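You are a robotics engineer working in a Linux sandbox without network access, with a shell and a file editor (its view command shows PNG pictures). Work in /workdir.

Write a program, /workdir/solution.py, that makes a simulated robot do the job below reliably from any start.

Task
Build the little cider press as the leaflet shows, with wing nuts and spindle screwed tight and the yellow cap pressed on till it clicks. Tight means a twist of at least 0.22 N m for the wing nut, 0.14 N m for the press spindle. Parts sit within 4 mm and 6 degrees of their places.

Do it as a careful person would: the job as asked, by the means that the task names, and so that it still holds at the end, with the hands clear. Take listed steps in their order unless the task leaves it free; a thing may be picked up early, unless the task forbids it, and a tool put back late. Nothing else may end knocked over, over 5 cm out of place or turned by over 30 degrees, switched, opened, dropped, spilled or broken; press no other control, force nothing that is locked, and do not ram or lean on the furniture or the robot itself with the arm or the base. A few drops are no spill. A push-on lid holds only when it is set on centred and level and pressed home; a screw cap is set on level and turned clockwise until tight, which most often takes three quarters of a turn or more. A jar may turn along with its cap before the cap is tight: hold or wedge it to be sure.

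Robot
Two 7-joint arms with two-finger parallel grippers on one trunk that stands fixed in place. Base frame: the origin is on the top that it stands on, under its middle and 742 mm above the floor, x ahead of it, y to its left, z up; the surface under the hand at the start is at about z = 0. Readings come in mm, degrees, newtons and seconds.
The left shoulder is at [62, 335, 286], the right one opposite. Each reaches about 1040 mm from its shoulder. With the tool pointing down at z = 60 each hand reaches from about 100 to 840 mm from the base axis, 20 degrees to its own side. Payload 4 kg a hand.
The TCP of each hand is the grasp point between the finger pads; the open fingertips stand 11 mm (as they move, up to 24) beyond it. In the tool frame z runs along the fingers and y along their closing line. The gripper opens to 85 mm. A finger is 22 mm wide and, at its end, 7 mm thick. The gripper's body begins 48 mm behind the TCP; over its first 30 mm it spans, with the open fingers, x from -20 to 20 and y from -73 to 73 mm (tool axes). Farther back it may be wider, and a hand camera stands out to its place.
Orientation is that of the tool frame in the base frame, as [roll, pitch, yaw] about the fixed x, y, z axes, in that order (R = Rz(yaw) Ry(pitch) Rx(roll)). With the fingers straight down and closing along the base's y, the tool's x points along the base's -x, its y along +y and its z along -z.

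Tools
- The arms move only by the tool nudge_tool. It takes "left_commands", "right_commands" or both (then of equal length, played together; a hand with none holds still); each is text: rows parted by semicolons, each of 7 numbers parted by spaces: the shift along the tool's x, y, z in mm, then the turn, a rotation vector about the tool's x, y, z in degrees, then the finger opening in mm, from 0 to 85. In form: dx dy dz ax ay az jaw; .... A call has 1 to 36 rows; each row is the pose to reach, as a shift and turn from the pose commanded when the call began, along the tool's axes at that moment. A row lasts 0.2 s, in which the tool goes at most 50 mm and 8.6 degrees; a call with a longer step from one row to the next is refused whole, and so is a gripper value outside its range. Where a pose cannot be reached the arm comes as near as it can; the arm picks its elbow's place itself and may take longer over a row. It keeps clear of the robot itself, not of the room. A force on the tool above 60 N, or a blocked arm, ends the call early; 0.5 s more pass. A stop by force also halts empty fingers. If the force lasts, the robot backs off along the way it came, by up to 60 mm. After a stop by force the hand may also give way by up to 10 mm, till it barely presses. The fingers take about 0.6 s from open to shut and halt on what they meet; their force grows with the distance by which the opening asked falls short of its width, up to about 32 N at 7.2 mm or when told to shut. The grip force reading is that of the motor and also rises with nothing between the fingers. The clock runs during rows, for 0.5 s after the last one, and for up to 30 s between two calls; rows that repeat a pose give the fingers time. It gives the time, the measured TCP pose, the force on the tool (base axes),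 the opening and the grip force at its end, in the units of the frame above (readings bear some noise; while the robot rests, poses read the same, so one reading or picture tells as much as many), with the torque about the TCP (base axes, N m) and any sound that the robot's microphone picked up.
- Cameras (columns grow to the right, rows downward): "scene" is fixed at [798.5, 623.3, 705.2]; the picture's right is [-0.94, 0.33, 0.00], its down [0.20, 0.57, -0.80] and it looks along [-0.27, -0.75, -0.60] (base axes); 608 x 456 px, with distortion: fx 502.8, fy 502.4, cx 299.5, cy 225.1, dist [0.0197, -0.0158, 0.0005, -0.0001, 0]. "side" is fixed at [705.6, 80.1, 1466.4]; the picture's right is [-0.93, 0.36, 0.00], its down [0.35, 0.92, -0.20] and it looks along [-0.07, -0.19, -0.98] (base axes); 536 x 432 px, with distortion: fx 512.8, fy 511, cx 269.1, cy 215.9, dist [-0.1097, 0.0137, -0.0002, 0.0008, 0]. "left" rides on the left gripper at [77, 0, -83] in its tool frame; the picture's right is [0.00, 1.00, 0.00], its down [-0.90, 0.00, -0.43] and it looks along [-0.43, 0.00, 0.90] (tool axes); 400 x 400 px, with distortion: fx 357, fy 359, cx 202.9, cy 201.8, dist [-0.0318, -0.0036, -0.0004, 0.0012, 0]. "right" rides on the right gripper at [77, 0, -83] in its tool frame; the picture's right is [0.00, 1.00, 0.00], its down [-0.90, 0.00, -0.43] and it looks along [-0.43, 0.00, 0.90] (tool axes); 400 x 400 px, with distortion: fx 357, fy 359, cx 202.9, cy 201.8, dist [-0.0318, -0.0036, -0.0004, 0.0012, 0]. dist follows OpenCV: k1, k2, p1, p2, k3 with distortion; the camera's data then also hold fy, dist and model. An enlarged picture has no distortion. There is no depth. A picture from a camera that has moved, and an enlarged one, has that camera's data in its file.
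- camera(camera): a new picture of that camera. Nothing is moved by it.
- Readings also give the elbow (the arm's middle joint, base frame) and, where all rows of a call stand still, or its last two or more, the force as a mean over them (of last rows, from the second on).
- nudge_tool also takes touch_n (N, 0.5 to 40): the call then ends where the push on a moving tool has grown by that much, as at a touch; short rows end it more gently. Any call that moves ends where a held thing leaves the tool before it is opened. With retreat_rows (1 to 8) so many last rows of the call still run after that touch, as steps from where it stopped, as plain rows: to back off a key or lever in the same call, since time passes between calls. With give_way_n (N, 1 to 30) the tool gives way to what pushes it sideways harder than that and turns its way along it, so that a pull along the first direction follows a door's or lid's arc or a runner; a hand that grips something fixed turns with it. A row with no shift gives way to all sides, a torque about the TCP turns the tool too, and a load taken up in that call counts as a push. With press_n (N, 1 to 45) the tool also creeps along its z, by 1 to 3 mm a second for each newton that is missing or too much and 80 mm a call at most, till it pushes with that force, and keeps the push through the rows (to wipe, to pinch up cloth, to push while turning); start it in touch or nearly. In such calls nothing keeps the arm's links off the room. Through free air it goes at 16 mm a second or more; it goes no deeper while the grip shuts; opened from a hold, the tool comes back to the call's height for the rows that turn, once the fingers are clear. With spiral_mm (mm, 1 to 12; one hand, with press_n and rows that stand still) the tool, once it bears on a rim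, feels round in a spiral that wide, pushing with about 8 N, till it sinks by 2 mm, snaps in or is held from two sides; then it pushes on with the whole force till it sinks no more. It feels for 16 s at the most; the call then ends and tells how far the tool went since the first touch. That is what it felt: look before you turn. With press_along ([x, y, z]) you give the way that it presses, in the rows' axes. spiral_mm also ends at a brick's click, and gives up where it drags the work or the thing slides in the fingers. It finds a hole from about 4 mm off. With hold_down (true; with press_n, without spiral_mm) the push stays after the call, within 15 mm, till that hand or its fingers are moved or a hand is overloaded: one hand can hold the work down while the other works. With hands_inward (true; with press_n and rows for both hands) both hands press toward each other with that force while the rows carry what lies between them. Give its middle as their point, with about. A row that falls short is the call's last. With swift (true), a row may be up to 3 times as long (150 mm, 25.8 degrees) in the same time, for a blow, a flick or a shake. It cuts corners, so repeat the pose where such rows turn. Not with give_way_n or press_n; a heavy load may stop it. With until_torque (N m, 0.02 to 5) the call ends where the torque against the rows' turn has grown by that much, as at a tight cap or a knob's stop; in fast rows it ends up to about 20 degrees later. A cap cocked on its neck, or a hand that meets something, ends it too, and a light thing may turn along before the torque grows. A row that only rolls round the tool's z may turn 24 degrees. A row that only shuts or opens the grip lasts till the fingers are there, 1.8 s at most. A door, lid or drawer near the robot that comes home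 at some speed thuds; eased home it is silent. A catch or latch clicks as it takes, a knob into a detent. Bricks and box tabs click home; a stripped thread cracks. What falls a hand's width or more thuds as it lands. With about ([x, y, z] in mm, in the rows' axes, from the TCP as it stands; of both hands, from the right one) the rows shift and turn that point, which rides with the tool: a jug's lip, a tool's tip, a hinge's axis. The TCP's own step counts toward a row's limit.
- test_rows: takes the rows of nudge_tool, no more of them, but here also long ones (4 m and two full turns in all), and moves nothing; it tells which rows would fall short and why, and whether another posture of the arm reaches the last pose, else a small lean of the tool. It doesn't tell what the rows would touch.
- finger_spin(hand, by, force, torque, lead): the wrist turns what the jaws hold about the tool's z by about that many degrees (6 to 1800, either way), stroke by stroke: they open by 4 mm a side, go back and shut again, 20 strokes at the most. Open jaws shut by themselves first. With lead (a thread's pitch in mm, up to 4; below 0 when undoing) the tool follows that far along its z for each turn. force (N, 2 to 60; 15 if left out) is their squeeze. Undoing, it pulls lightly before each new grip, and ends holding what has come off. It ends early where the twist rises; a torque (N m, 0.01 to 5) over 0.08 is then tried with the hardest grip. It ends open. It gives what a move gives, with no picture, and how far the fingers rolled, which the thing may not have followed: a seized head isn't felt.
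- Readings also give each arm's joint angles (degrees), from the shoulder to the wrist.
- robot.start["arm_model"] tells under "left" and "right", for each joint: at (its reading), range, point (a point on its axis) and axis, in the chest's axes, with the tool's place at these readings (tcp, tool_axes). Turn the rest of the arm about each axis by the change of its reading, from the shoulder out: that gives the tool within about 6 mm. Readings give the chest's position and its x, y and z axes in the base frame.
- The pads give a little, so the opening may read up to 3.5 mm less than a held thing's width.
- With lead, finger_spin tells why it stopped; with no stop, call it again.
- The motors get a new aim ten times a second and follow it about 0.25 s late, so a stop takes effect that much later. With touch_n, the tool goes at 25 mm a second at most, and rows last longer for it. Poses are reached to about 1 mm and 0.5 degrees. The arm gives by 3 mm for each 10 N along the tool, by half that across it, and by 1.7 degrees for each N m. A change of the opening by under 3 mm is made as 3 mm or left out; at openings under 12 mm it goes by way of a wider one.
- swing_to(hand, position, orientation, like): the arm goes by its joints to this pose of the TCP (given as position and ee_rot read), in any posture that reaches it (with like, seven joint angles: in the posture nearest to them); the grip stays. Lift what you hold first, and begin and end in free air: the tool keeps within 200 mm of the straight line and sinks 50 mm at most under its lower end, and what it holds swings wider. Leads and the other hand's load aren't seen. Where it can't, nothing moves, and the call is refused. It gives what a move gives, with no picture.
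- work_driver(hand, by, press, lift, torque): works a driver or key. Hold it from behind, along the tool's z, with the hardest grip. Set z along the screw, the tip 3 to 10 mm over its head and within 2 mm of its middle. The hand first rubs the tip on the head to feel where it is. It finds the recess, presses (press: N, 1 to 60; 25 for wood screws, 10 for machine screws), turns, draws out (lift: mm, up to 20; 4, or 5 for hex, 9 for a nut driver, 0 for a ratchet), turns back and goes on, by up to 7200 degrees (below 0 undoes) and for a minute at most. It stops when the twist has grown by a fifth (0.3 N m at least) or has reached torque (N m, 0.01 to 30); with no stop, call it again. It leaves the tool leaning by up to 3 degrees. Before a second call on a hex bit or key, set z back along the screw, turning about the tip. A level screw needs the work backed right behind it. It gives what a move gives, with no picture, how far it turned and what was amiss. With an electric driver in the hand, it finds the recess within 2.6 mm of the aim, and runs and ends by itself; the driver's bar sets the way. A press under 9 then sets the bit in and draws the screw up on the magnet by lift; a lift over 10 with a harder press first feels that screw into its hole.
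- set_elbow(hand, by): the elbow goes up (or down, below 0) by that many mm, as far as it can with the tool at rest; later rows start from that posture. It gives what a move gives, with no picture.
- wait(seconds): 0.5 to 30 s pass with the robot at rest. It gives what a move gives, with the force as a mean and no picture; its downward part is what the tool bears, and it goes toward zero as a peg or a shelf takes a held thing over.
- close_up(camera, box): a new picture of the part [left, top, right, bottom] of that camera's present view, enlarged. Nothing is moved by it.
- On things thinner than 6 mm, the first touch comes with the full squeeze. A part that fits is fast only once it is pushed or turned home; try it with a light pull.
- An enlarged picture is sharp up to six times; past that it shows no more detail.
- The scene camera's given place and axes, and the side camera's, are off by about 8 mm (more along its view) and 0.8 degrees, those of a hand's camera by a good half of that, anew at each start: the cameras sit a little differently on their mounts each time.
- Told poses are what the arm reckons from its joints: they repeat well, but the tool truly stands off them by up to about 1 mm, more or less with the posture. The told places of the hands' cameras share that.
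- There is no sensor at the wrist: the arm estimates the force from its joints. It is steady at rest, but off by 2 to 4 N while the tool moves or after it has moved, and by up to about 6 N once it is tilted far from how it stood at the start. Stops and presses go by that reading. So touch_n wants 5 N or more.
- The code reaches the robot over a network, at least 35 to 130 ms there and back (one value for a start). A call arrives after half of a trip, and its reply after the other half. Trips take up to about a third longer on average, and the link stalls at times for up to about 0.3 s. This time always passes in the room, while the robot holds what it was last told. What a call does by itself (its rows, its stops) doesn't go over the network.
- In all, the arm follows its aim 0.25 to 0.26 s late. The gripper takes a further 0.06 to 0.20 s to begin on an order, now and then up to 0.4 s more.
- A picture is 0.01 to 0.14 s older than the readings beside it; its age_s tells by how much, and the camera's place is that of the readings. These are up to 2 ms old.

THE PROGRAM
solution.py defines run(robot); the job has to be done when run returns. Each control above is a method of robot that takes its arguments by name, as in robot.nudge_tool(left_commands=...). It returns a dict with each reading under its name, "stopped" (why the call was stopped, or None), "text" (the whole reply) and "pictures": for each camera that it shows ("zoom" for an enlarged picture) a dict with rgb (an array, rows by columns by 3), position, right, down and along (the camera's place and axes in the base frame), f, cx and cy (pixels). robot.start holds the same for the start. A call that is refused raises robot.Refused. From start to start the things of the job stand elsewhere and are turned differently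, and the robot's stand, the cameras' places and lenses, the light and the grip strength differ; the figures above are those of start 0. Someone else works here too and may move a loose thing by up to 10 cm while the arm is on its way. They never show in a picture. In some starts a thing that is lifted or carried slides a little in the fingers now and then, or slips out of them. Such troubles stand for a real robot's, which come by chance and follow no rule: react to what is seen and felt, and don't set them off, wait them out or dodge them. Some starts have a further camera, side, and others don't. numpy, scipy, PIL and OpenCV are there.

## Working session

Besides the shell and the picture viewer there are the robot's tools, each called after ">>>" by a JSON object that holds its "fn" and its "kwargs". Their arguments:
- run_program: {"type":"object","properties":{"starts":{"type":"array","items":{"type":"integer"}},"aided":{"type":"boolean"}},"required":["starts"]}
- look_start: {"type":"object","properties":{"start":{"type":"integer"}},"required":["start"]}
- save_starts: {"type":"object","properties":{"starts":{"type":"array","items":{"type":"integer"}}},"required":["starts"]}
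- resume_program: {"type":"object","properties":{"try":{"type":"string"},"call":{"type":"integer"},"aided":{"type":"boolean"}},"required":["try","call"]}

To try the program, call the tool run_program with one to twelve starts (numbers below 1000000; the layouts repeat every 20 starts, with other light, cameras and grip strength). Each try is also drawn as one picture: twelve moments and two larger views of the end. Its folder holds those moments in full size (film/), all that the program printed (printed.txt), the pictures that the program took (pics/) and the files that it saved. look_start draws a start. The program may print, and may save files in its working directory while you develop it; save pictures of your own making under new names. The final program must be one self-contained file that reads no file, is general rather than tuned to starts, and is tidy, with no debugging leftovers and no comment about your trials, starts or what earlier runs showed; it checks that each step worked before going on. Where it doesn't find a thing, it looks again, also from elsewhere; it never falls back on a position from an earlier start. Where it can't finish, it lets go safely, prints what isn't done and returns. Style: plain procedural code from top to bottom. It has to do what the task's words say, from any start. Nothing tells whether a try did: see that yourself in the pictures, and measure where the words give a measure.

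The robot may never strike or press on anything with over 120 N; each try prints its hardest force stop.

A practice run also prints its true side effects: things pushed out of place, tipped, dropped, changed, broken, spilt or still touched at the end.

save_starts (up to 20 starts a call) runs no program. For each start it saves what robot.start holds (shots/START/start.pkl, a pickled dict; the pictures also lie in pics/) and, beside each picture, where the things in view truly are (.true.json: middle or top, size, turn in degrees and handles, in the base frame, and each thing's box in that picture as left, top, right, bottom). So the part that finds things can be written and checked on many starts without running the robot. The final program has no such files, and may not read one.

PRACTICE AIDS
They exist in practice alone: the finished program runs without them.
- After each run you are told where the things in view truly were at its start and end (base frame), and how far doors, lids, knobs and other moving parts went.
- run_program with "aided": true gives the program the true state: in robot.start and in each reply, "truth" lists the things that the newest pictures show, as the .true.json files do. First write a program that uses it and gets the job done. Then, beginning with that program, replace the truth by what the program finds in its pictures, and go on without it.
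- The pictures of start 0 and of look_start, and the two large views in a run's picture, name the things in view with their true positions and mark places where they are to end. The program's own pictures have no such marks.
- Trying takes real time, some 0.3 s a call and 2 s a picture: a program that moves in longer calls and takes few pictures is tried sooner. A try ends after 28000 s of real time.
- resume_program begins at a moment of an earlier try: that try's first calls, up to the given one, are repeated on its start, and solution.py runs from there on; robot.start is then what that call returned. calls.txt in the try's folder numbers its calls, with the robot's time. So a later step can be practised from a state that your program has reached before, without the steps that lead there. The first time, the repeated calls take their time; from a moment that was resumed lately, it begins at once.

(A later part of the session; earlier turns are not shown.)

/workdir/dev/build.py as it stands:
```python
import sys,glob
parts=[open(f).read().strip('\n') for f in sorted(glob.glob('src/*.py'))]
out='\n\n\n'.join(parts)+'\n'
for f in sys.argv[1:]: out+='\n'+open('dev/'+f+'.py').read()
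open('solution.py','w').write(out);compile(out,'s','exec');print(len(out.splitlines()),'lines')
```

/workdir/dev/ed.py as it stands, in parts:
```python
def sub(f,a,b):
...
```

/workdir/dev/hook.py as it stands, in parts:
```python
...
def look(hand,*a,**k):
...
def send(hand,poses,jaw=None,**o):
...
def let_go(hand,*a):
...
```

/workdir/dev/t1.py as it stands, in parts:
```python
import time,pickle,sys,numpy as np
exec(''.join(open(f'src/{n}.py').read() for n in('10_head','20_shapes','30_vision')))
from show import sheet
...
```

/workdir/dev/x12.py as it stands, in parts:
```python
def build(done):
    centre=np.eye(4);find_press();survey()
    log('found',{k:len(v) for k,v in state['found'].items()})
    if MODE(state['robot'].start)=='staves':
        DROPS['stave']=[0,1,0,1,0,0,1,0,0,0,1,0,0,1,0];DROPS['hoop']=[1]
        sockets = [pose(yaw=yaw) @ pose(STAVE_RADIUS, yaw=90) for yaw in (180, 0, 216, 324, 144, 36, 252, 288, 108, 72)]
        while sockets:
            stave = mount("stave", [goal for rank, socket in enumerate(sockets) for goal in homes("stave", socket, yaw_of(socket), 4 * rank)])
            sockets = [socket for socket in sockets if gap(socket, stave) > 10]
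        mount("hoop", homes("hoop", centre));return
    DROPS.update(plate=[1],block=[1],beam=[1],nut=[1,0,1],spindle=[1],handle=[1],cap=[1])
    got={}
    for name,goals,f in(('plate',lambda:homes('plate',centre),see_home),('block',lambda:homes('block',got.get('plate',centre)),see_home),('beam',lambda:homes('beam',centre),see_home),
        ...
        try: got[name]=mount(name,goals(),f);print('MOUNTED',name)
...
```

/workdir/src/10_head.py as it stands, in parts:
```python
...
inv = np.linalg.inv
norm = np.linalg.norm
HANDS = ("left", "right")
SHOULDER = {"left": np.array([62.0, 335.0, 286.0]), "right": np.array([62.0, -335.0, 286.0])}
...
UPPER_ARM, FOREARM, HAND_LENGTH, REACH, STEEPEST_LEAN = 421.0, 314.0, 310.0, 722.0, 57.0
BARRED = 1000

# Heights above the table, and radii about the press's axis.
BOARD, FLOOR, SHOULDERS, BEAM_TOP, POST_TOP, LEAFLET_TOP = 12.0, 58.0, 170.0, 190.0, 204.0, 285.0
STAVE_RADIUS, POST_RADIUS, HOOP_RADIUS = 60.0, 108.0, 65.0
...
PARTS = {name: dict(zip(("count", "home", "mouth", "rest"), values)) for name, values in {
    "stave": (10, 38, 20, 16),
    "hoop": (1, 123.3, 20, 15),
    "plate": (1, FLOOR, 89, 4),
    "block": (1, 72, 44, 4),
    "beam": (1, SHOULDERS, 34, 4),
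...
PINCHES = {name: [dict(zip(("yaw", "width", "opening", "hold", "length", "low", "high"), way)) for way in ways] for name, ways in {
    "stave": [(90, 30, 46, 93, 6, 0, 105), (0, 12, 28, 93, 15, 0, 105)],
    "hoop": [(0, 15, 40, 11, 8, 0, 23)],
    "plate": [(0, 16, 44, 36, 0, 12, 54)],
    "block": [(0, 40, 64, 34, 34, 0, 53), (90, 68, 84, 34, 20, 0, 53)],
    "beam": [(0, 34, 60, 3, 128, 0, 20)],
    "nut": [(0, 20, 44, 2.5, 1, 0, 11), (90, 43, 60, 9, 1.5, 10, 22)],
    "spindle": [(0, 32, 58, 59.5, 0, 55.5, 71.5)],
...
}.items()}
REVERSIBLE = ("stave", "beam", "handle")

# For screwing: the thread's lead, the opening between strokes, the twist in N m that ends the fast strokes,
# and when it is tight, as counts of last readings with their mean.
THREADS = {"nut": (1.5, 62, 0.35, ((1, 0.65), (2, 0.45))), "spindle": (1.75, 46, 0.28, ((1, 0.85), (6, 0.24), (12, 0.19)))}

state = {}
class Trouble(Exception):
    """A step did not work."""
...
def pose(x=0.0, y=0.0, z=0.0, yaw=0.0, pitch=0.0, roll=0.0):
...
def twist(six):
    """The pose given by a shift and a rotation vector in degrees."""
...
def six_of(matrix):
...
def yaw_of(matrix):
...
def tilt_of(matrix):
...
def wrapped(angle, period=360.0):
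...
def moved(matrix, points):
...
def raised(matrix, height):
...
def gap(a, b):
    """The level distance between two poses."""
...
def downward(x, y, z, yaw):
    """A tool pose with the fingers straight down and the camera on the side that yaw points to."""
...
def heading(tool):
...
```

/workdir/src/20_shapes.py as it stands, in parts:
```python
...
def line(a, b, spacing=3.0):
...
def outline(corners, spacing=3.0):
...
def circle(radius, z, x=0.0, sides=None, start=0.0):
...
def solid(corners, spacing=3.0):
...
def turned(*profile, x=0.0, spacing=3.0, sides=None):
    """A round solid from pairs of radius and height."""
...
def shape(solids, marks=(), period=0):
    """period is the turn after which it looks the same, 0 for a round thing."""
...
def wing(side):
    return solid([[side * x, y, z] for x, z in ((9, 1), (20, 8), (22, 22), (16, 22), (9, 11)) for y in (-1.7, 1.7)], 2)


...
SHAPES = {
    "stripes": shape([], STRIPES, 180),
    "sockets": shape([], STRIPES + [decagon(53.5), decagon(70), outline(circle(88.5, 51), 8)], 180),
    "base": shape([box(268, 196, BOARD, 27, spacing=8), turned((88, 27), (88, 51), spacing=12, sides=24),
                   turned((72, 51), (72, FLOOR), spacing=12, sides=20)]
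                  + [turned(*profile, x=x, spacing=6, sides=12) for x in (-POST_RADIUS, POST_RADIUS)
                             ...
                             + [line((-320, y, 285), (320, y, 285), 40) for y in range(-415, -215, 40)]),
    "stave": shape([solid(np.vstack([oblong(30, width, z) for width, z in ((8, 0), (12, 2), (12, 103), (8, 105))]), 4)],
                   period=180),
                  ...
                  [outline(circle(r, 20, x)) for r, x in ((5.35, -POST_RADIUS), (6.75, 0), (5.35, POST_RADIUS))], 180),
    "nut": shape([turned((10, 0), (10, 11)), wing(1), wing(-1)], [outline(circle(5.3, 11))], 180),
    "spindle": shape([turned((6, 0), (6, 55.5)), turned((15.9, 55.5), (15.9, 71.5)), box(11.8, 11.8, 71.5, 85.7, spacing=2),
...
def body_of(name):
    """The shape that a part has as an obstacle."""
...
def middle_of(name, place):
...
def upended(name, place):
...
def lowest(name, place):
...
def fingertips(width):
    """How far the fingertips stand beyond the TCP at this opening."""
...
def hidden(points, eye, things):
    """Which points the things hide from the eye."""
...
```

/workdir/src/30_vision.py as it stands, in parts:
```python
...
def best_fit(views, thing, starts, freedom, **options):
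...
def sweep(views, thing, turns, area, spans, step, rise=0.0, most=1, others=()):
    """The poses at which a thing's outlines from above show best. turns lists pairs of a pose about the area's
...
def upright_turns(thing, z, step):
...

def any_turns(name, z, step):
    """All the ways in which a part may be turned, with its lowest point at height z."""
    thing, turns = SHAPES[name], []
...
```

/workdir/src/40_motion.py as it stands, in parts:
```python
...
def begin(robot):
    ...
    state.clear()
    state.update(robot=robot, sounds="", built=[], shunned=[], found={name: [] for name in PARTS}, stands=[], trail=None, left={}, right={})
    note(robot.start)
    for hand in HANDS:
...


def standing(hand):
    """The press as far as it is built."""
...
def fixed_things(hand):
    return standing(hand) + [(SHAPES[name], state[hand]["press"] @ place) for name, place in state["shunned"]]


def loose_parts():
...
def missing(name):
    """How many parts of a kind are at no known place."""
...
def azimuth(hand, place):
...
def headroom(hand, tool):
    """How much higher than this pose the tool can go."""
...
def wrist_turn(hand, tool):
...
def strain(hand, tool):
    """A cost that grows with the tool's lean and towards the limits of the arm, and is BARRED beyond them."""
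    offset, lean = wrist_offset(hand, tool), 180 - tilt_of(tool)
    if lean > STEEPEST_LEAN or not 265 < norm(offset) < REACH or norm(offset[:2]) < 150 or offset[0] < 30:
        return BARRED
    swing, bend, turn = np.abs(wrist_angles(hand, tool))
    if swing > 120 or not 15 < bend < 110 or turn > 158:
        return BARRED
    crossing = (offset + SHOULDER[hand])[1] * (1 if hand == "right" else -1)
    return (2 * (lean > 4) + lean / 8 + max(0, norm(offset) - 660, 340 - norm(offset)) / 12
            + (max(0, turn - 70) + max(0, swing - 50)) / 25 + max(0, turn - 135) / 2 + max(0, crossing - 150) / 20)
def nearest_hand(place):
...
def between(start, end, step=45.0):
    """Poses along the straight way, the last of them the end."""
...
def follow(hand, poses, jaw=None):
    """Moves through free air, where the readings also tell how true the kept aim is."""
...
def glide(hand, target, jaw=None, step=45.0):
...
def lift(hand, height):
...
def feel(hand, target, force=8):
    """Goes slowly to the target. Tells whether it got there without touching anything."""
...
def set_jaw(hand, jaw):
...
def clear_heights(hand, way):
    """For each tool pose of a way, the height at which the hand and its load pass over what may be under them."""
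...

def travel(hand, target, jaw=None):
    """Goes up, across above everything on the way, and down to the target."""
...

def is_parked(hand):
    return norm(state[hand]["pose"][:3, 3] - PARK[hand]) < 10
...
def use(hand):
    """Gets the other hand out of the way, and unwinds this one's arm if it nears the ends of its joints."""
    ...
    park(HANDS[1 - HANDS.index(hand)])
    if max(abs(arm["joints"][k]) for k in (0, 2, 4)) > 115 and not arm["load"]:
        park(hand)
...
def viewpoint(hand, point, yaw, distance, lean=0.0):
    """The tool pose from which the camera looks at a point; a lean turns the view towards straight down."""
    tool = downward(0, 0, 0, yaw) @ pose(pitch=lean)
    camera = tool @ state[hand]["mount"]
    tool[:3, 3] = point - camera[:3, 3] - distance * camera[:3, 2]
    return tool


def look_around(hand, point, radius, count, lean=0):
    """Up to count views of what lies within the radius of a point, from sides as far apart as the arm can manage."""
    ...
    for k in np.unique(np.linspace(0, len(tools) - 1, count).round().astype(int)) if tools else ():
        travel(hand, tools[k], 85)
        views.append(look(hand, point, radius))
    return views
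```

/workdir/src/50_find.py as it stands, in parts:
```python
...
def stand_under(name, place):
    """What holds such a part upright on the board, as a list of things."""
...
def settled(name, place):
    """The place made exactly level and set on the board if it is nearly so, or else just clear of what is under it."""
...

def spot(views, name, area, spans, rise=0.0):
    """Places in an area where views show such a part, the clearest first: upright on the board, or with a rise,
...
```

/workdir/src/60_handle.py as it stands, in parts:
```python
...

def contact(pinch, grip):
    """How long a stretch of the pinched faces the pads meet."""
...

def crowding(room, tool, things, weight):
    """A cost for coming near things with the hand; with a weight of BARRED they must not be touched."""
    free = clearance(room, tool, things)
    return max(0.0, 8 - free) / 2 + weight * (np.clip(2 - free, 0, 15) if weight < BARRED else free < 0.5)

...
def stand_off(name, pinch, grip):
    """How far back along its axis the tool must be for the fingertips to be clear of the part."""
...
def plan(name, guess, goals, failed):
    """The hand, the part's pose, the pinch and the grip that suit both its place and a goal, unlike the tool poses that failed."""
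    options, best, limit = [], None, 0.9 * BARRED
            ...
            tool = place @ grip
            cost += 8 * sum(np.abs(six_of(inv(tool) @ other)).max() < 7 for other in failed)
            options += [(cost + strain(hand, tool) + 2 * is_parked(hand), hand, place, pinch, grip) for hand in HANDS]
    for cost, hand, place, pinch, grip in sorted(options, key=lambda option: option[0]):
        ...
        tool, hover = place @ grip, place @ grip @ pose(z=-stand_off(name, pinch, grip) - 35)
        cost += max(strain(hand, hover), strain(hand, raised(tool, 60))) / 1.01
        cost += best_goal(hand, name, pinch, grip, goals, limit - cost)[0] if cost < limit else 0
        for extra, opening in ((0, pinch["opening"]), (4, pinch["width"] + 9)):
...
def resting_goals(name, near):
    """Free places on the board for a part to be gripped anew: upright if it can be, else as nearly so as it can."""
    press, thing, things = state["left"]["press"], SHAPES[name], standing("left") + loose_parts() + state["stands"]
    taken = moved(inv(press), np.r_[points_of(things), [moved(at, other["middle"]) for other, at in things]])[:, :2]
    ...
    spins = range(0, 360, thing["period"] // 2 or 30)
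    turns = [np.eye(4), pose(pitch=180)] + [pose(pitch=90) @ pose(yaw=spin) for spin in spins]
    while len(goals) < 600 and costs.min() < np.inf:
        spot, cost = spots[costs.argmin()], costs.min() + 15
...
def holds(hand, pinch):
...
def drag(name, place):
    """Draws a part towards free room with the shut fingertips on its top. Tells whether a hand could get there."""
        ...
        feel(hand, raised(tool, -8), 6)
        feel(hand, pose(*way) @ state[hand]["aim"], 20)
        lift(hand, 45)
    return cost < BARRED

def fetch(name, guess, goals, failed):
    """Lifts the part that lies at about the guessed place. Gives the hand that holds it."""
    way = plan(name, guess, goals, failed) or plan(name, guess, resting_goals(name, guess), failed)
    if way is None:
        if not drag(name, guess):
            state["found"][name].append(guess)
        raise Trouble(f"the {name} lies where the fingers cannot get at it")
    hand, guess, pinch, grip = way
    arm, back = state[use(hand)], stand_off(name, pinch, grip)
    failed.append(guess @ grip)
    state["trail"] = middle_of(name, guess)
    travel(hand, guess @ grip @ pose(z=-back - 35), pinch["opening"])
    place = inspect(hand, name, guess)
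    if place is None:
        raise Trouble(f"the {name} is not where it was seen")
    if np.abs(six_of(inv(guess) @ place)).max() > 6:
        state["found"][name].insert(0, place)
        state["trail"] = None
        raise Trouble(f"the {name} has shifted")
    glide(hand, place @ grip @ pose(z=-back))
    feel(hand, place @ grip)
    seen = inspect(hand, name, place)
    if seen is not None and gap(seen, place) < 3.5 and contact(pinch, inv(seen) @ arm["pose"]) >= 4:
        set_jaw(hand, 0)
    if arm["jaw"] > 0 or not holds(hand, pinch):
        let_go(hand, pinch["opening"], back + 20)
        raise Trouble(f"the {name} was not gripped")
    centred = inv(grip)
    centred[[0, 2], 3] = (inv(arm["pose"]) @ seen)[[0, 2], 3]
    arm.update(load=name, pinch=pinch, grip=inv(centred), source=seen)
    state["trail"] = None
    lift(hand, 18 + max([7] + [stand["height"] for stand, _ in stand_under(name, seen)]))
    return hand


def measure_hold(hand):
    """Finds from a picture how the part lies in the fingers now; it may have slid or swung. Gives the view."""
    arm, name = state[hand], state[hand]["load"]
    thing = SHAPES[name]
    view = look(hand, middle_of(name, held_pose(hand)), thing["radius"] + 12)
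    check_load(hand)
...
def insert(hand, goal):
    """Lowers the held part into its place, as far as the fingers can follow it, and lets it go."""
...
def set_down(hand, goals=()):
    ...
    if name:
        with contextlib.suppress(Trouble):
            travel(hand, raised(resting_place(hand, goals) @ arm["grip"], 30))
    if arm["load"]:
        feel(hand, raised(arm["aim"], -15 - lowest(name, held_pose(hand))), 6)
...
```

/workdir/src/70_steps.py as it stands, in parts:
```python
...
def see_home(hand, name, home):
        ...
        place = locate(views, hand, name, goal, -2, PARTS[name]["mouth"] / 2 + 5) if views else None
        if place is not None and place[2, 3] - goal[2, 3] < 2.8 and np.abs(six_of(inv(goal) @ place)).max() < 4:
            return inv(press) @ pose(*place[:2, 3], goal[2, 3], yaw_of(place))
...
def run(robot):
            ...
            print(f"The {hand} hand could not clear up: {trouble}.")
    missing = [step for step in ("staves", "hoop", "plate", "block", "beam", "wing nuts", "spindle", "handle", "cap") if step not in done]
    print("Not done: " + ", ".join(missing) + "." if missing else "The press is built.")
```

View /workdir/dev/m.png

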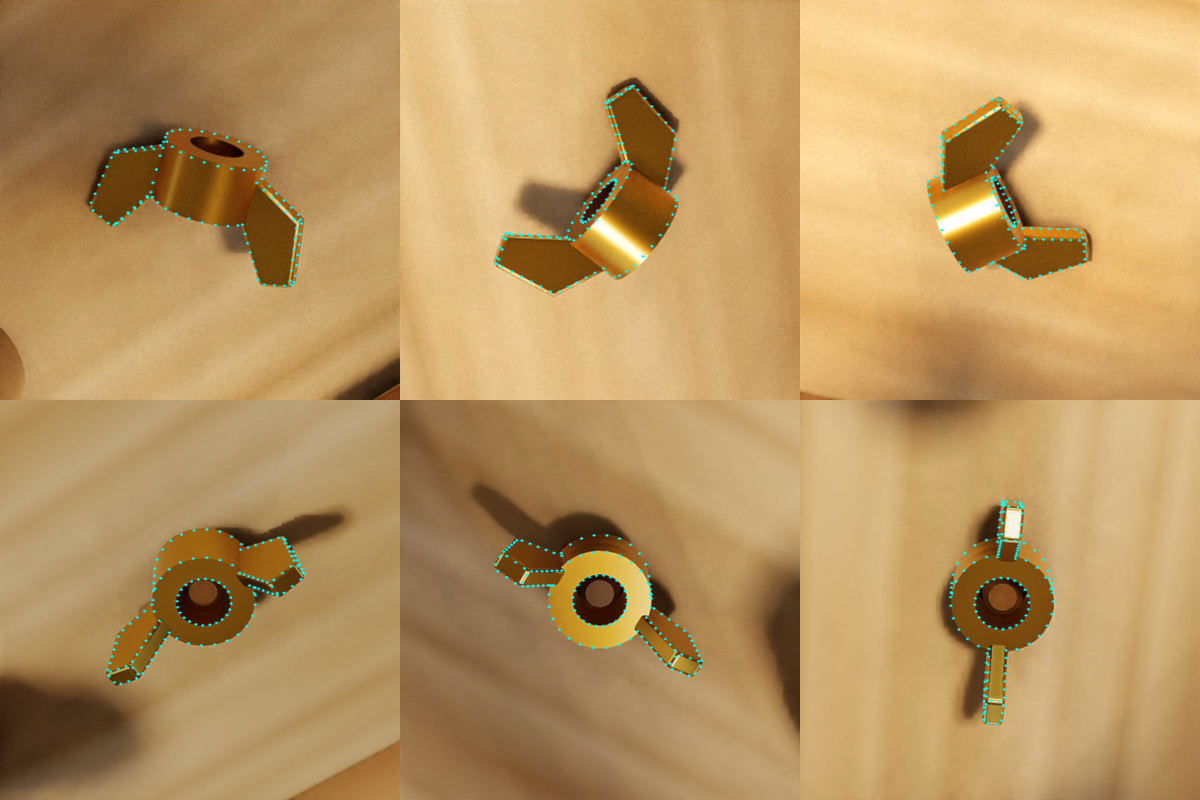

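```bash
cd /workdir && cat dev/ed.py && cp -r src old/src_v2a && cat > dev/e1.py <<'E'
from ed import sub
H,S,V,M,F,G,T=['src/%s.py'%n for n in('10_head','20_shapes','30_vision','40_motion','50_find','60_handle','70_steps')]
sub(H,'''BARRED = 1000
''','''BARRED = 1000
MOST_SEARCHES = 36
''')
sub(H,'''    "nut": [(0, 20, 44, 2.5, 1, 0, 11), (90, 43, 60, 9, 1.5, 10, 22)],''',
'''    "nut": [(0, 20, 44, 2.5, 1, 0, 11), (90, 43, 60, 9, 1.5, 10, 21), (69, 42, 58, 1, 2, 13, 21), (111, 42, 58, 1, 2, 13, 21)],''')
sub(H,'''REVERSIBLE = ("stave", "beam", "handle")
''','''REVERSIBLE = ("stave", "beam", "handle")

# The tilts and spins at which the small parts come to rest. On its side, a nut has one wing tip on the ground.
RESTS = {"nut": ((0, 0), (90, 69), (90, 111), (180, 0)), "cap": ((0, 0), (90, 0), (180, 0))}
''')
sub(S,'((9, 1), (20, 8), (22, 22), (16, 22), (9, 11))','((9, 2.5), (19.5, 7.5), (21.8, 20), (16, 22), (9, 11))')
sub(S,'''turned((10, 0), (10, 11)), wing(1), wing(-1)], [outline(circle(5.3, 11))]''','''turned((10, 0), (10, 11.3)), wing(1), wing(-1)], [outline(circle(5.3, 11.3))]''')
sub(S,'''    "stave": shape([solid(''','''    "leaflet": shape([], [outline(np.array([[210, 0, 2], [-210, 0, 2], [-210, -143, 265], [210, -143, 265]]), 8)]),
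    "leaflet's wall": shape([solid([[x, y, z] for x in (-212, 212) for y, z in ((2, 0), (-143, 270), (-160, 0))], 15)],
                            [line((-212, -0.53 * z, z), (212, -0.53 * z, z), 25) for z in range(30, 270, 40)]),
    "stave": shape([solid(''')
sub(V,'''def any_turns(name, z, step):''','''def resting_turns(name, heights):
    """The ways in which a small part can rest on something flat at these heights."""
    bases = [pose(pitch=tilt) @ pose(yaw=spin) for tilt, spin in RESTS[name]]
    return [(raised(base, z - lowest(name, base)), np.arange(0, 360 if abs(base[2, 2]) < 0.5 else SHAPES[name]["period"] or 1, 6))
            for base in bases for z in heights]


def any_turns(name, z, step):''')
sub(M,'''    state.update(robot=robot, sounds="", built=[], shunned=[], found={name: [] for name in PARTS}, stands=[], trail=None, left={}, right={})''',
'''    state.update(robot=robot, sounds="", built=[], shunned=[], found={name: [] for name in PARTS}, stands=[], trail=None,
                 searches=0, left={}, right={})''')
sub(M,'''[(SHAPES[name], state[hand]["press"] @ place) for name, place in state["shunned"]]''','''[(body_of(name), state[hand]["press"] @ place) for name, place in state["shunned"]]''')
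sub(M,'''    if lean > STEEPEST_LEAN or not 265 < norm(offset) < REACH or norm(offset[:2]) < 150 or offset[0] < 30:''',
'''    crossing = (offset + SHOULDER[hand])[1] * (1 if hand == "right" else -1)
    if lean > STEEPEST_LEAN or not 265 < norm(offset) < REACH or norm(offset[:2]) < 150 or offset[0] < 30 or crossing > 100 + offset[0] * 0.6:''')
sub(M,'''        return BARRED
    crossing = (offset + SHOULDER[hand])[1] * (1 if hand == "right" else -1)
''','''        return BARRED
''')
a=open(M).read();i=a.index('def travel(');j=a.index('def is_parked(')
a=a[:i]+'''def arched(hand, way):
    """The way raised to clear what is under it, as far as the arm can."""
    return [raised(tool, min(height - tool[2, 3], headroom(hand, tool))) for tool, height in zip(way, clear_heights(hand, way))]


def carrying_way(hand, way):
    """Of a way and some that bow to its sides, the one that keeps the load lowest and over the board."""
    options, side = [], np.cross((way[-1] - way[0])[:3, 3], [0, 0, 1])
    for bow in (0, -0.15, 0.15, -0.3, 0.3):
        bowed = arched(hand, [pose(*side * bow * np.sin(share)) @ tool for tool, share in zip(way, np.linspace(0, np.pi, len(way)))])
        _, outward, heights = moved(inv(state[hand]["press"]), np.array(bowed)[:, :3, 3]).T
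        if bow == 0 or max(strain(hand, tool) for tool in bowed) < BARRED:
            options.append((heights.mean() + 50 * abs(bow) + 2 * max(0, np.abs(outward - 50).max() - 130), bowed))
    return min(options, key=lambda option: option[0])[1]


def travel(hand, target, jaw=None):
    """Goes up, across above everything on the way, and down to the target; with a load it goes gently."""
    arm = state[hand]
    start, joint = arm["aim"], arm["joints"][6] * (1 if hand == "right" else -1)
    swing = wrist_turn(hand, target) - joint - wrapped(wrist_turn(hand, start) - joint) + azimuth(hand, target) - azimuth(hand, start)
    swing += wrapped(heading(target) - heading(start) - swing)
    first, last = (six_of(inv(downward(*end[:3, 3], heading(end))) @ end) for end in (start, target))
    shares = np.linspace(0, 1, int(max(gap(start, target) / (17 if arm["load"] else 30), (abs(swing) + norm(last - first)) / 7)) + 2)
    way = [downward(*(start + share * (target - start))[:3, 3], heading(start) + share * swing) @ twist(first + share * (last - first))
           for share in shares]
    poses = [start]
    for tool in (carrying_way if arm["load"] else arched)(hand, way) + [target]:
        poses += between(poses[-1], tool, 25 if arm["load"] else 45)
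    follow(hand, poses[1:], jaw)
    if np.abs(six_of(inv(target) @ arm["pose"])).max() > 4:
        glide(hand, target)
    if np.abs(six_of(inv(target) @ arm["pose"])).max() > 6:
        raise Trouble(f"the {hand} hand did not get to {target[:3, 3].round()}")


'''+a[j:];open(M,'w').write(a)
sub(M,'''    if max(abs(arm["joints"][k]) for k in (0, 2, 4)) > 115 and not arm["load"]:''','''    if (max(abs(arm["joints"][k]) for k in (0, 2, 4)) > 115 or arm["joints"][1] < -25) and not arm["load"]:''')
sub(M,'''        travel(hand, tools[k], 85)
        views.append(look(hand, point, radius))''','''        with contextlib.suppress(Trouble):
            travel(use(hand), tools[k], 85)
            views.append(look(hand, point, radius))''')

a=open(F).read();i=a.index('def spot(')
a=a[:i]+'''def variants(name, place, tipped):
    """Poses that look much like this one from above: spun about the part's own axis, or perhaps tipped about its top."""
    thing, place = SHAPES[name], upended(name, place) if name in REVERSIBLE and tilt_of(place) > 90 else place
    if name in THREADS:
        level = pose(*middle_of(name, place), yaw_of(place)) @ pose(*-thing["middle"]) if tilt_of(place) < 12 else place
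        return [place] + [level @ pose(yaw=yaw) for yaw in range(0, thing["period"], 15)]
    if name == "stave" and tipped and tilt_of(place) < 25:
        top = place @ pose(z=thing["height"])
        return [top @ pose(pitch=pitch, roll=roll) @ pose(z=-thing["height"]) for pitch, roll in itertools.product(range(-12, 13, 4), repeat=2)]
    return [place]


def clearest(views, name, starts, tipped, count):
    """Up to count different poses of a part, refined from starts, with how sure each is; the surest first."""
    freedom, found = (3, 3, 3, 6, 6, 6) if tipped else (3, 3, 0.1, 0.1, 0.1, 6), []
    for place, quality in sorted((judged(views, name, start, freedom) for start in starts), key=lambda fitted: -fitted[1]):
        if len(found) < count + 2 and all(norm(middle_of(name, place) - middle_of(name, other)) > 20 for other, _ in found):
            tries = [judged(views, name, start, freedom) for start in variants(name, place, tipped)]
            found.append(max(tries + [(place, quality)], key=lambda fitted: fitted[1]))
    return sorted(found, key=lambda fitted: -fitted[1])[:count]


def spot(views, name, area, spans, heights=None, count=1):
    """Up to count places in an area where views show such a part, the clearest first: upright on the board,
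    or else turned any way, with its lowest point at or between some heights."""
    thing, rise = SHAPES[name], 0
    step = 2.5 if name == "beam" else np.clip(thing["radius"] / 16, 1.5, 2.5 if heights else 1.5)
    if not heights:
        turns = upright_turns(thing, BOARD, step)
    elif name in RESTS:
        turns = resting_turns(name, heights)
    else:
        turns, rise = any_turns(name, min(heights), step), np.ptp(heights) + 10
    starts = sweep(views, thing, turns, area, spans, step, rise, 150 if rise else 80, standing("left") + loose_parts())
    found = clearest(views, name, starts, bool(heights), count)
    return [place for place, quality in found if quality > max(0.22 if heights else 0.17, 0.5 * found[0][1])]


def find_leaflet(side):
    """Keeps the hands out of all the space behind one side of the press, or just off the leaflet if it shows clearly."""
    area, thing = state["left"]["press"] @ pose(170 * side, -220), SHAPES["leaflet"]
    state["shunned"] = [(name, place) for name, place in state["shunned"] if place[0, 3] * side >= 0]
    views = look_around(use(nearest_hand(area)), area[:3, 3] + [0, 0, 60], 270, 4)
    starts = sweep(views, thing, [(np.eye(4), np.arange(-40, 41))], area, (180, 110), 4, most=3)
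    place, quality = best_fit(views, thing, starts, (8, 8, 0.1, 0.1, 0.1, 2), reaches=(10, 6, 4))
    if quality > 0.45:
        state["shunned"] = [("table", np.eye(4)), ("leaflet", inv(state["left"]["press"]) @ place)]


def survey():
    """Looks over the board on both sides of the press, and then closer at the parts of which there are several.
    The leaflet stands behind the side that is free of staves."""
    press, views = state["left"]["press"], []
    stations = [press @ pose(along, 60, BOARD) for along in (-340, -120, 120, 340)]
    for hand in sorted(HANDS, key=is_parked):
        for station in (station for station in stations if nearest_hand(station) == hand):
            for turn in (-30, 30):
                tool = viewpoint(hand, station[:3, 3], azimuth(hand, station) + turn, 430, 15)
                if strain(hand, tool) < BARRED:
                    travel(use(hand), tool, 85)
                    views.append(look(hand))
    for name in sorted(PARTS, key=lambda name: (PARTS[name]["count"], -SHAPES[name]["radius"])):
        count = PARTS[name]["count"]
        places = spot(views, name, press @ pose(y=60), (480, 210), count=count)
        if count > 1 and places:
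            group = np.mean([middle_of(name, place) for place in places if gap(place, places[0]) < 200], axis=0)
            close = look_around(nearest_hand(pose(*group)), group + [0, 0, SHAPES[name]["height"] / 4], 135, 3 + count // 4, 6)
            places = spot(close, name, pose(*group[:2]), (150, 150), count=count) or places
        state["found"][name] = sorted((settled(name, place) for place in places), key=lambda place: gap(place, press))
        state["stands"] += [stand for place in state["found"][name] for stand in stand_under(name, place)]
    if state["found"]["stave"]:
        find_leaflet(-np.sign(sum((inv(press) @ place)[0, 3] for place in state["found"]["stave"])))


def pin_down(hand, name, guess):
    """The pose of a part, turned any way, from close views of where it seems to be; or None."""
    thing, starts = SHAPES[name], [guess]
    views = look_around(hand, middle_of(name, guess), thing["radius"] + 15, 3, 6)
    step = np.clip(thing["radius"] / 16, 1.0, 2.5)
    if views and thing["radius"] < 60:
        turns = any_turns(name, lowest(name, guess) - 6, step)
        starts += sweep(views, thing, turns, pose(*middle_of(name, guess)[:2]), (12, 12), step, 12, 30, standing(hand))
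    place, quality = clearest(views, name, starts, True, 1)[0]
    return settled(name, place) if quality > 0.45 else None


def search(name, point, rejected):
    """Looks round a point for a missing part: upright on the board, lying low, or on the press.
    Tells whether it found one, which then comes first among those found."""
    hand, area, press = nearest_hand(pose(*point)), pose(*point[:2]), state["left"]["press"]
    tops = {round(moved(place, part["corners"])[:, 2].max()) for thing, place in standing(hand) for part in thing["solids"]}
    stages = [(area, (140, 140), None), (area, (140, 140), [0, BOARD, 27])]
    stages += [(press, (135, 100), [top for top in tops if top > 30])] * int(gap(area, press) < 150)
    views = look_around(hand, np.r_[point[:2], 25 * len(stages) - 25], 175, 4, 6)
    state["searches"] += 1
    for area, spans, heights in stages if views else ():
        for guess in spot(views, name, area, spans, heights, 2 if heights else 1):
            if all(norm(middle_of(name, guess) - middle) > 8 for middle in rejected):
                place = pin_down(hand, name, guess)
                if place is not None:
                    state["found"][name].insert(0, place)
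                    return True
                rejected.append(middle_of(name, guess))
    return False


def whereabouts(name):
    """The next place to try for a part, or None. One that has gone astray is searched for outwards from its trail,
    and all over the table once no other of its kind is left."""
    press, trail, places = state["left"]["press"], state["trail"], state["found"][name]
    if missing(name) and (trail is not None or not places):
        points = [moved(press, np.array([x, y, 0])) for x in range(-400, 401, 200) for y in (-200, -20, 150)]
        points.sort(key=lambda point: gap(pose(*point), press if trail is None else pose(*trail)))
        points, rejected = [trail] * (trail is not None) + points, []
        for point in points[:5] if places else points:
            if state["searches"] >= MOST_SEARCHES or search(name, point, rejected):
                break
    state["trail"] = None
    return places.pop(0) if places else None


def inspect(hand, name, guess):
    """The exact pose of a part from a close look at where it should be, or None."""
    thing, middle, lying = SHAPES[name], middle_of(name, guess), tilt_of(guess) > 1
    views, area = [look(hand, middle, thing["radius"] + 12)], pose(*middle[:2])
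    yaws = np.arange(-30, 31, 5) if thing["period"] or lying else [0]
    starts = [guess] + sweep(views, thing, [(inv(area) @ guess, yaws)], area, (14, 14), 0.7, most=2)
    freedom = (2, 2, 1.5, 1, 1, 3) if lying else (3, 3, 0.1, 0.1, 0.1, 4 * bool(thing["period"]))
    others = standing(hand) + loose_parts() + stand_under(name, guess)
    place, quality = best_fit(views, thing, starts, freedom, others=others)
    if name in THREADS and not lying:
        place, quality = best_fit(views, thing, variants(name, place, False), freedom, others=others)
        place = place @ pose(yaw=wrapped(yaw_of(inv(guess) @ place), thing["period"]) - yaw_of(inv(guess) @ place))
    return place if quality > 0.45 else None
'''
open(F,'w').write(a)

a=open(G).read();i=a.index('def contact(');j=a.index('def crowding(')
a=a[:i]+'''def skew_of(pinch):
    """How far the faces that the two pads meet stand to either side of the closing line."""
    return pinch["width"] / 2 * np.tan(np.radians(wrapped(pinch["yaw"], 90)))


def contact(pinch, grip):
    """How long a stretch of the pinched faces the pads meet."""
    x, z = np.mgrid[-10:11, 0:24].reshape(2, -1)
    pad = moved(grip, np.c_[x, 0 * x, fingertips(pinch["width"]) - z])
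    pad = pad[(pad[:, 2] >= pinch["low"]) & (pad[:, 2] <= pinch["high"])]
    across = pad @ np.cross(grip[:3, 1], [0, 0, 1])
    faces = [pad[np.abs(across - side * skew_of(pinch)) <= max(pinch["length"], 1)] for side in (-1, 1)]
    return min(norm(np.ptp(face, axis=0)) if len(face) else 0.0 for face in faces)


def grips_of(name, place):
    """The ways to pinch a part that lies at a place: their costs, pinches and grips. A skew pinch goes right to the ground."""
    ground, slope = lowest(name, place), np.degrees(np.arctan2(place[2, 1], place[2, 0]))
    for rank, pinch in enumerate(PINCHES[name]):
        tip, skew = fingertips(pinch["width"]), skew_of(pinch) != 0
        corners = np.array([[x, y * (pinch["opening"] / 2 + 7), tip] for x in (-11, 11) for y in (-1, 1)])
        if pinch["length"] == 0 or name == "hoop":
            yaws = (slope if tilt_of(place) > 2 else 0) + np.arange(0, 360, 30)
        else:
            yaws = (pinch["yaw"], pinch["yaw"] + 180)
        shifts = {"beam": [(x, 0) for x in (0, -40, 40, -75, 75, -110, 110)], "hoop": [(0, -HOOP_RADIUS), (0, HOOP_RADIUS)]}
        for yaw, lean in itertools.product(yaws, (-90, 90) if skew else range(-176, 177, 8)):
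            turn = downward(0, 0, pinch["hold"] + 5 + 11 * abs(np.sin(np.radians(lean))), yaw)
            if tilt_of(place @ turn @ pose(pitch=lean)) < 180 - (10 if skew else STEEPEST_LEAN) or abs((place @ turn)[2, 1]) > 0.6:
                continue
            for (x, y), up in itertools.product(shifts.get(name, [(0, 0)]), (0, -4, -8, -14, -22, -44, 6, 13.5)):
                tool = place @ turn @ pose(x, y, -up, pitch=lean) @ pose(z=5 - tip)
                depth = ground - moved(tool, corners)[:, 2].min()
                grip = inv(place) @ raised(tool, depth + 0.3 if skew else max(0.0, depth + 1.8))
                stretch = contact(pinch, grip)
                if stretch >= 4:
                    yield (12 if name == "nut" else 6) * rank + abs(x) / 8 + 3 * bool(up) + abs(up) / 3 + 2 * max(0, 8 - stretch), pinch, grip


'''+a[j:];open(G,'w').write(a)
sub(G,'else free < 0.5)','else free < 0)')
sub(G,'''unlike the tool poses that failed."""''','''unlike the tool poses that keep failing."""''')
sub(G,'''            cost += 8 * sum(np.abs(six_of(inv(tool) @ other)).max() < 7 for other in failed)
''','''            cost += 8 * max(0, sum(np.abs(six_of(inv(tool) @ other)).max() < 7 for other in failed) - 1)
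''')
sub(G,'''        cost += max(strain(hand, hover), strain(hand, raised(tool, 60))) / 1.01
''','''        camera = tool @ state[hand]["mount"]
        cost += max(strain(hand, hover), strain(hand, raised(tool, 60))) / 1.01
        cost += 3 * (camera[2, 2] > -0.5 or hidden(middle_of(name, place)[None], camera[:3, 3], standing(hand) + loose_parts())[0])
''')
sub(G,'''    """Free places on the board for a part to be gripped anew: upright if it can be, else as nearly so as it can."""''',
'''    """Free places on the board for a part to be gripped anew: upright if it can be, else as nearly so as it can.
    A squat part that is let go on the edge of its underside falls upright."""''')
sub(G,'''    turns = [np.eye(4), pose(pitch=180)] + [pose(pitch=90) @ pose(yaw=spin) for spin in spins]
''','''    tilts = (90,) if name in ("stave", "block", "spindle") else (38, 90)
    turns = [np.eye(4), pose(pitch=180)] + [pose(pitch=tilt) @ pose(yaw=spin) for tilt in tilts for spin in spins]
''')
sub(G,'while len(goals) < 600 and','while len(goals) < 70 * len(turns) and')
sub(G,'''        feel(hand, pose(*way) @ state[hand]["aim"], 20)
''','''        send(hand, between(state[hand]["aim"], pose(*way) @ state[hand]["aim"], 2), press_n=6, press_along=(-tool[2, :3]).tolist())
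''')
a=open(G).read();i=a.index('def fetch(');j=a.index('def measure_hold(')
a=a[:i]+'''def fetch(name, guess, goals, failed):
    """Lifts the part that lies at about the guessed place. Gives the hand that holds it. The hand wants to see
    the part between its fingers first, unless a search has just shown that it is there all the same."""
    way = plan(name, guess, goals, failed) or plan(name, guess, resting_goals(name, guess), failed)
    if way is None:
        if not drag(name, guess):
            state["found"][name].append(guess)
        raise Trouble(f"the {name} lies where the fingers cannot get at it")
    hand, guess, pinch, grip = way
    arm, back, wary = state[use(hand)], stand_off(name, pinch, grip), all(gap(guess @ grip, tool) > 25 for tool in failed)
    failed.append(guess @ grip)
    state["trail"] = middle_of(name, guess)
    travel(hand, guess @ grip @ pose(z=-back - 35), pinch["opening"])
    place = inspect(hand, name, guess)
    if place is None and wary:
        raise Trouble(f"the {name} is not where it was seen")
    place = guess if place is None else place
    if np.abs(six_of(inv(guess) @ place)).max() > 6:
        state["found"][name].insert(0, place)
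        raise Trouble(f"the {name} has shifted")
    if tilt_of(guess) > 1:
        place = raised(place, lowest(name, guess) - lowest(name, place))
    glide(hand, place @ grip @ pose(z=-back))
    feel(hand, place @ grip)
    seen = inspect(hand, name, place)
    if seen is None or gap(seen, place) > 3.5:
        seen = None if wary else place
    if seen is not None and norm((arm["pose"] - place @ grip)[:3, 3]) < 4:
        set_jaw(hand, 0)
    if arm["jaw"] > 0 or not holds(hand, pinch):
        let_go(hand, pinch["opening"], back + 20)
        raise Trouble(f"the {name} was not gripped")
    centred = inv(grip)
    centred[[0, 2], 3] = (inv(arm["pose"]) @ seen)[[0, 2], 3]
    arm.update(load=name, pinch=pinch, grip=inv(centred), source=seen)
    state["trail"] = None
    lift(hand, 18 + max([7] + [stand["height"] for stand, _ in stand_under(name, seen)]))
    return hand


'''+a[j:];open(G,'w').write(a)
sub(T,'''        if place is not None and place[2, 3] - goal[2, 3] < 2.8 and np.abs(six_of(inv(goal) @ place)).max() < 4:''',
'''        if place is not None and np.all(np.abs(six_of(inv(goal) @ place)) < [4, 4, 4.5 if name == "plate" else 2.8, 4, 4, 4]):''')
sub(T,'(180, 0, 216, 324, 144, 36, 252, 288, 108, 72)','(180, 216, 252, 144, 288, 108, 324, 0, 72, 36)')
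sub(T,'''    missing = [step for''','''    left = [step for''')
sub(T,'''", ".join(missing) + "." if missing else''','''", ".join(left) + "." if left else''')
E
cd dev && cd .. && PYTHONPATH=dev python3 dev/e1.py && python3 dev/build.py && grep -h "locate.*stave" runs/0{19,20,21,22}_*/log.txt | grep -o "\[.*\] v" | tr -d '[]v' | awk '{print $3}' | sort -n | awk '{a[NR]=$1} END{print a[1],a[3],a[int(NR/2)],a[NR-2],a[NR],NR}'; for n in hoop block beam handle; do echo $n $(grep -h "locate.*$n" runs/0{19,20}_*/log.txt runs/022_start[45]/log.txt | grep -o "\[.*\] v" | tr -d '[]v' | awk '{print $3}'); done
```

```text
def sub(f,a,b):
    f='src/'+f if '/' not in f else f
    s=open(f).read();assert s.count(a)==1,(f,s.count(a),a);open(f,'w').write(s.replace(a,b))
1603 lines
-2.63 -2.42 -0.5 1.2 1.77 96
hoop 0.39 0.08 -0.33 0.45 0.53 0.19 -0.08
block -1.82 -0.71 -2.37 -2.12 -2.58 0.2 0.5
beam -2.3 -2.19 -2.64 -0.87 -1.3 -0.3
handle 0.15 0.38 0.36
```

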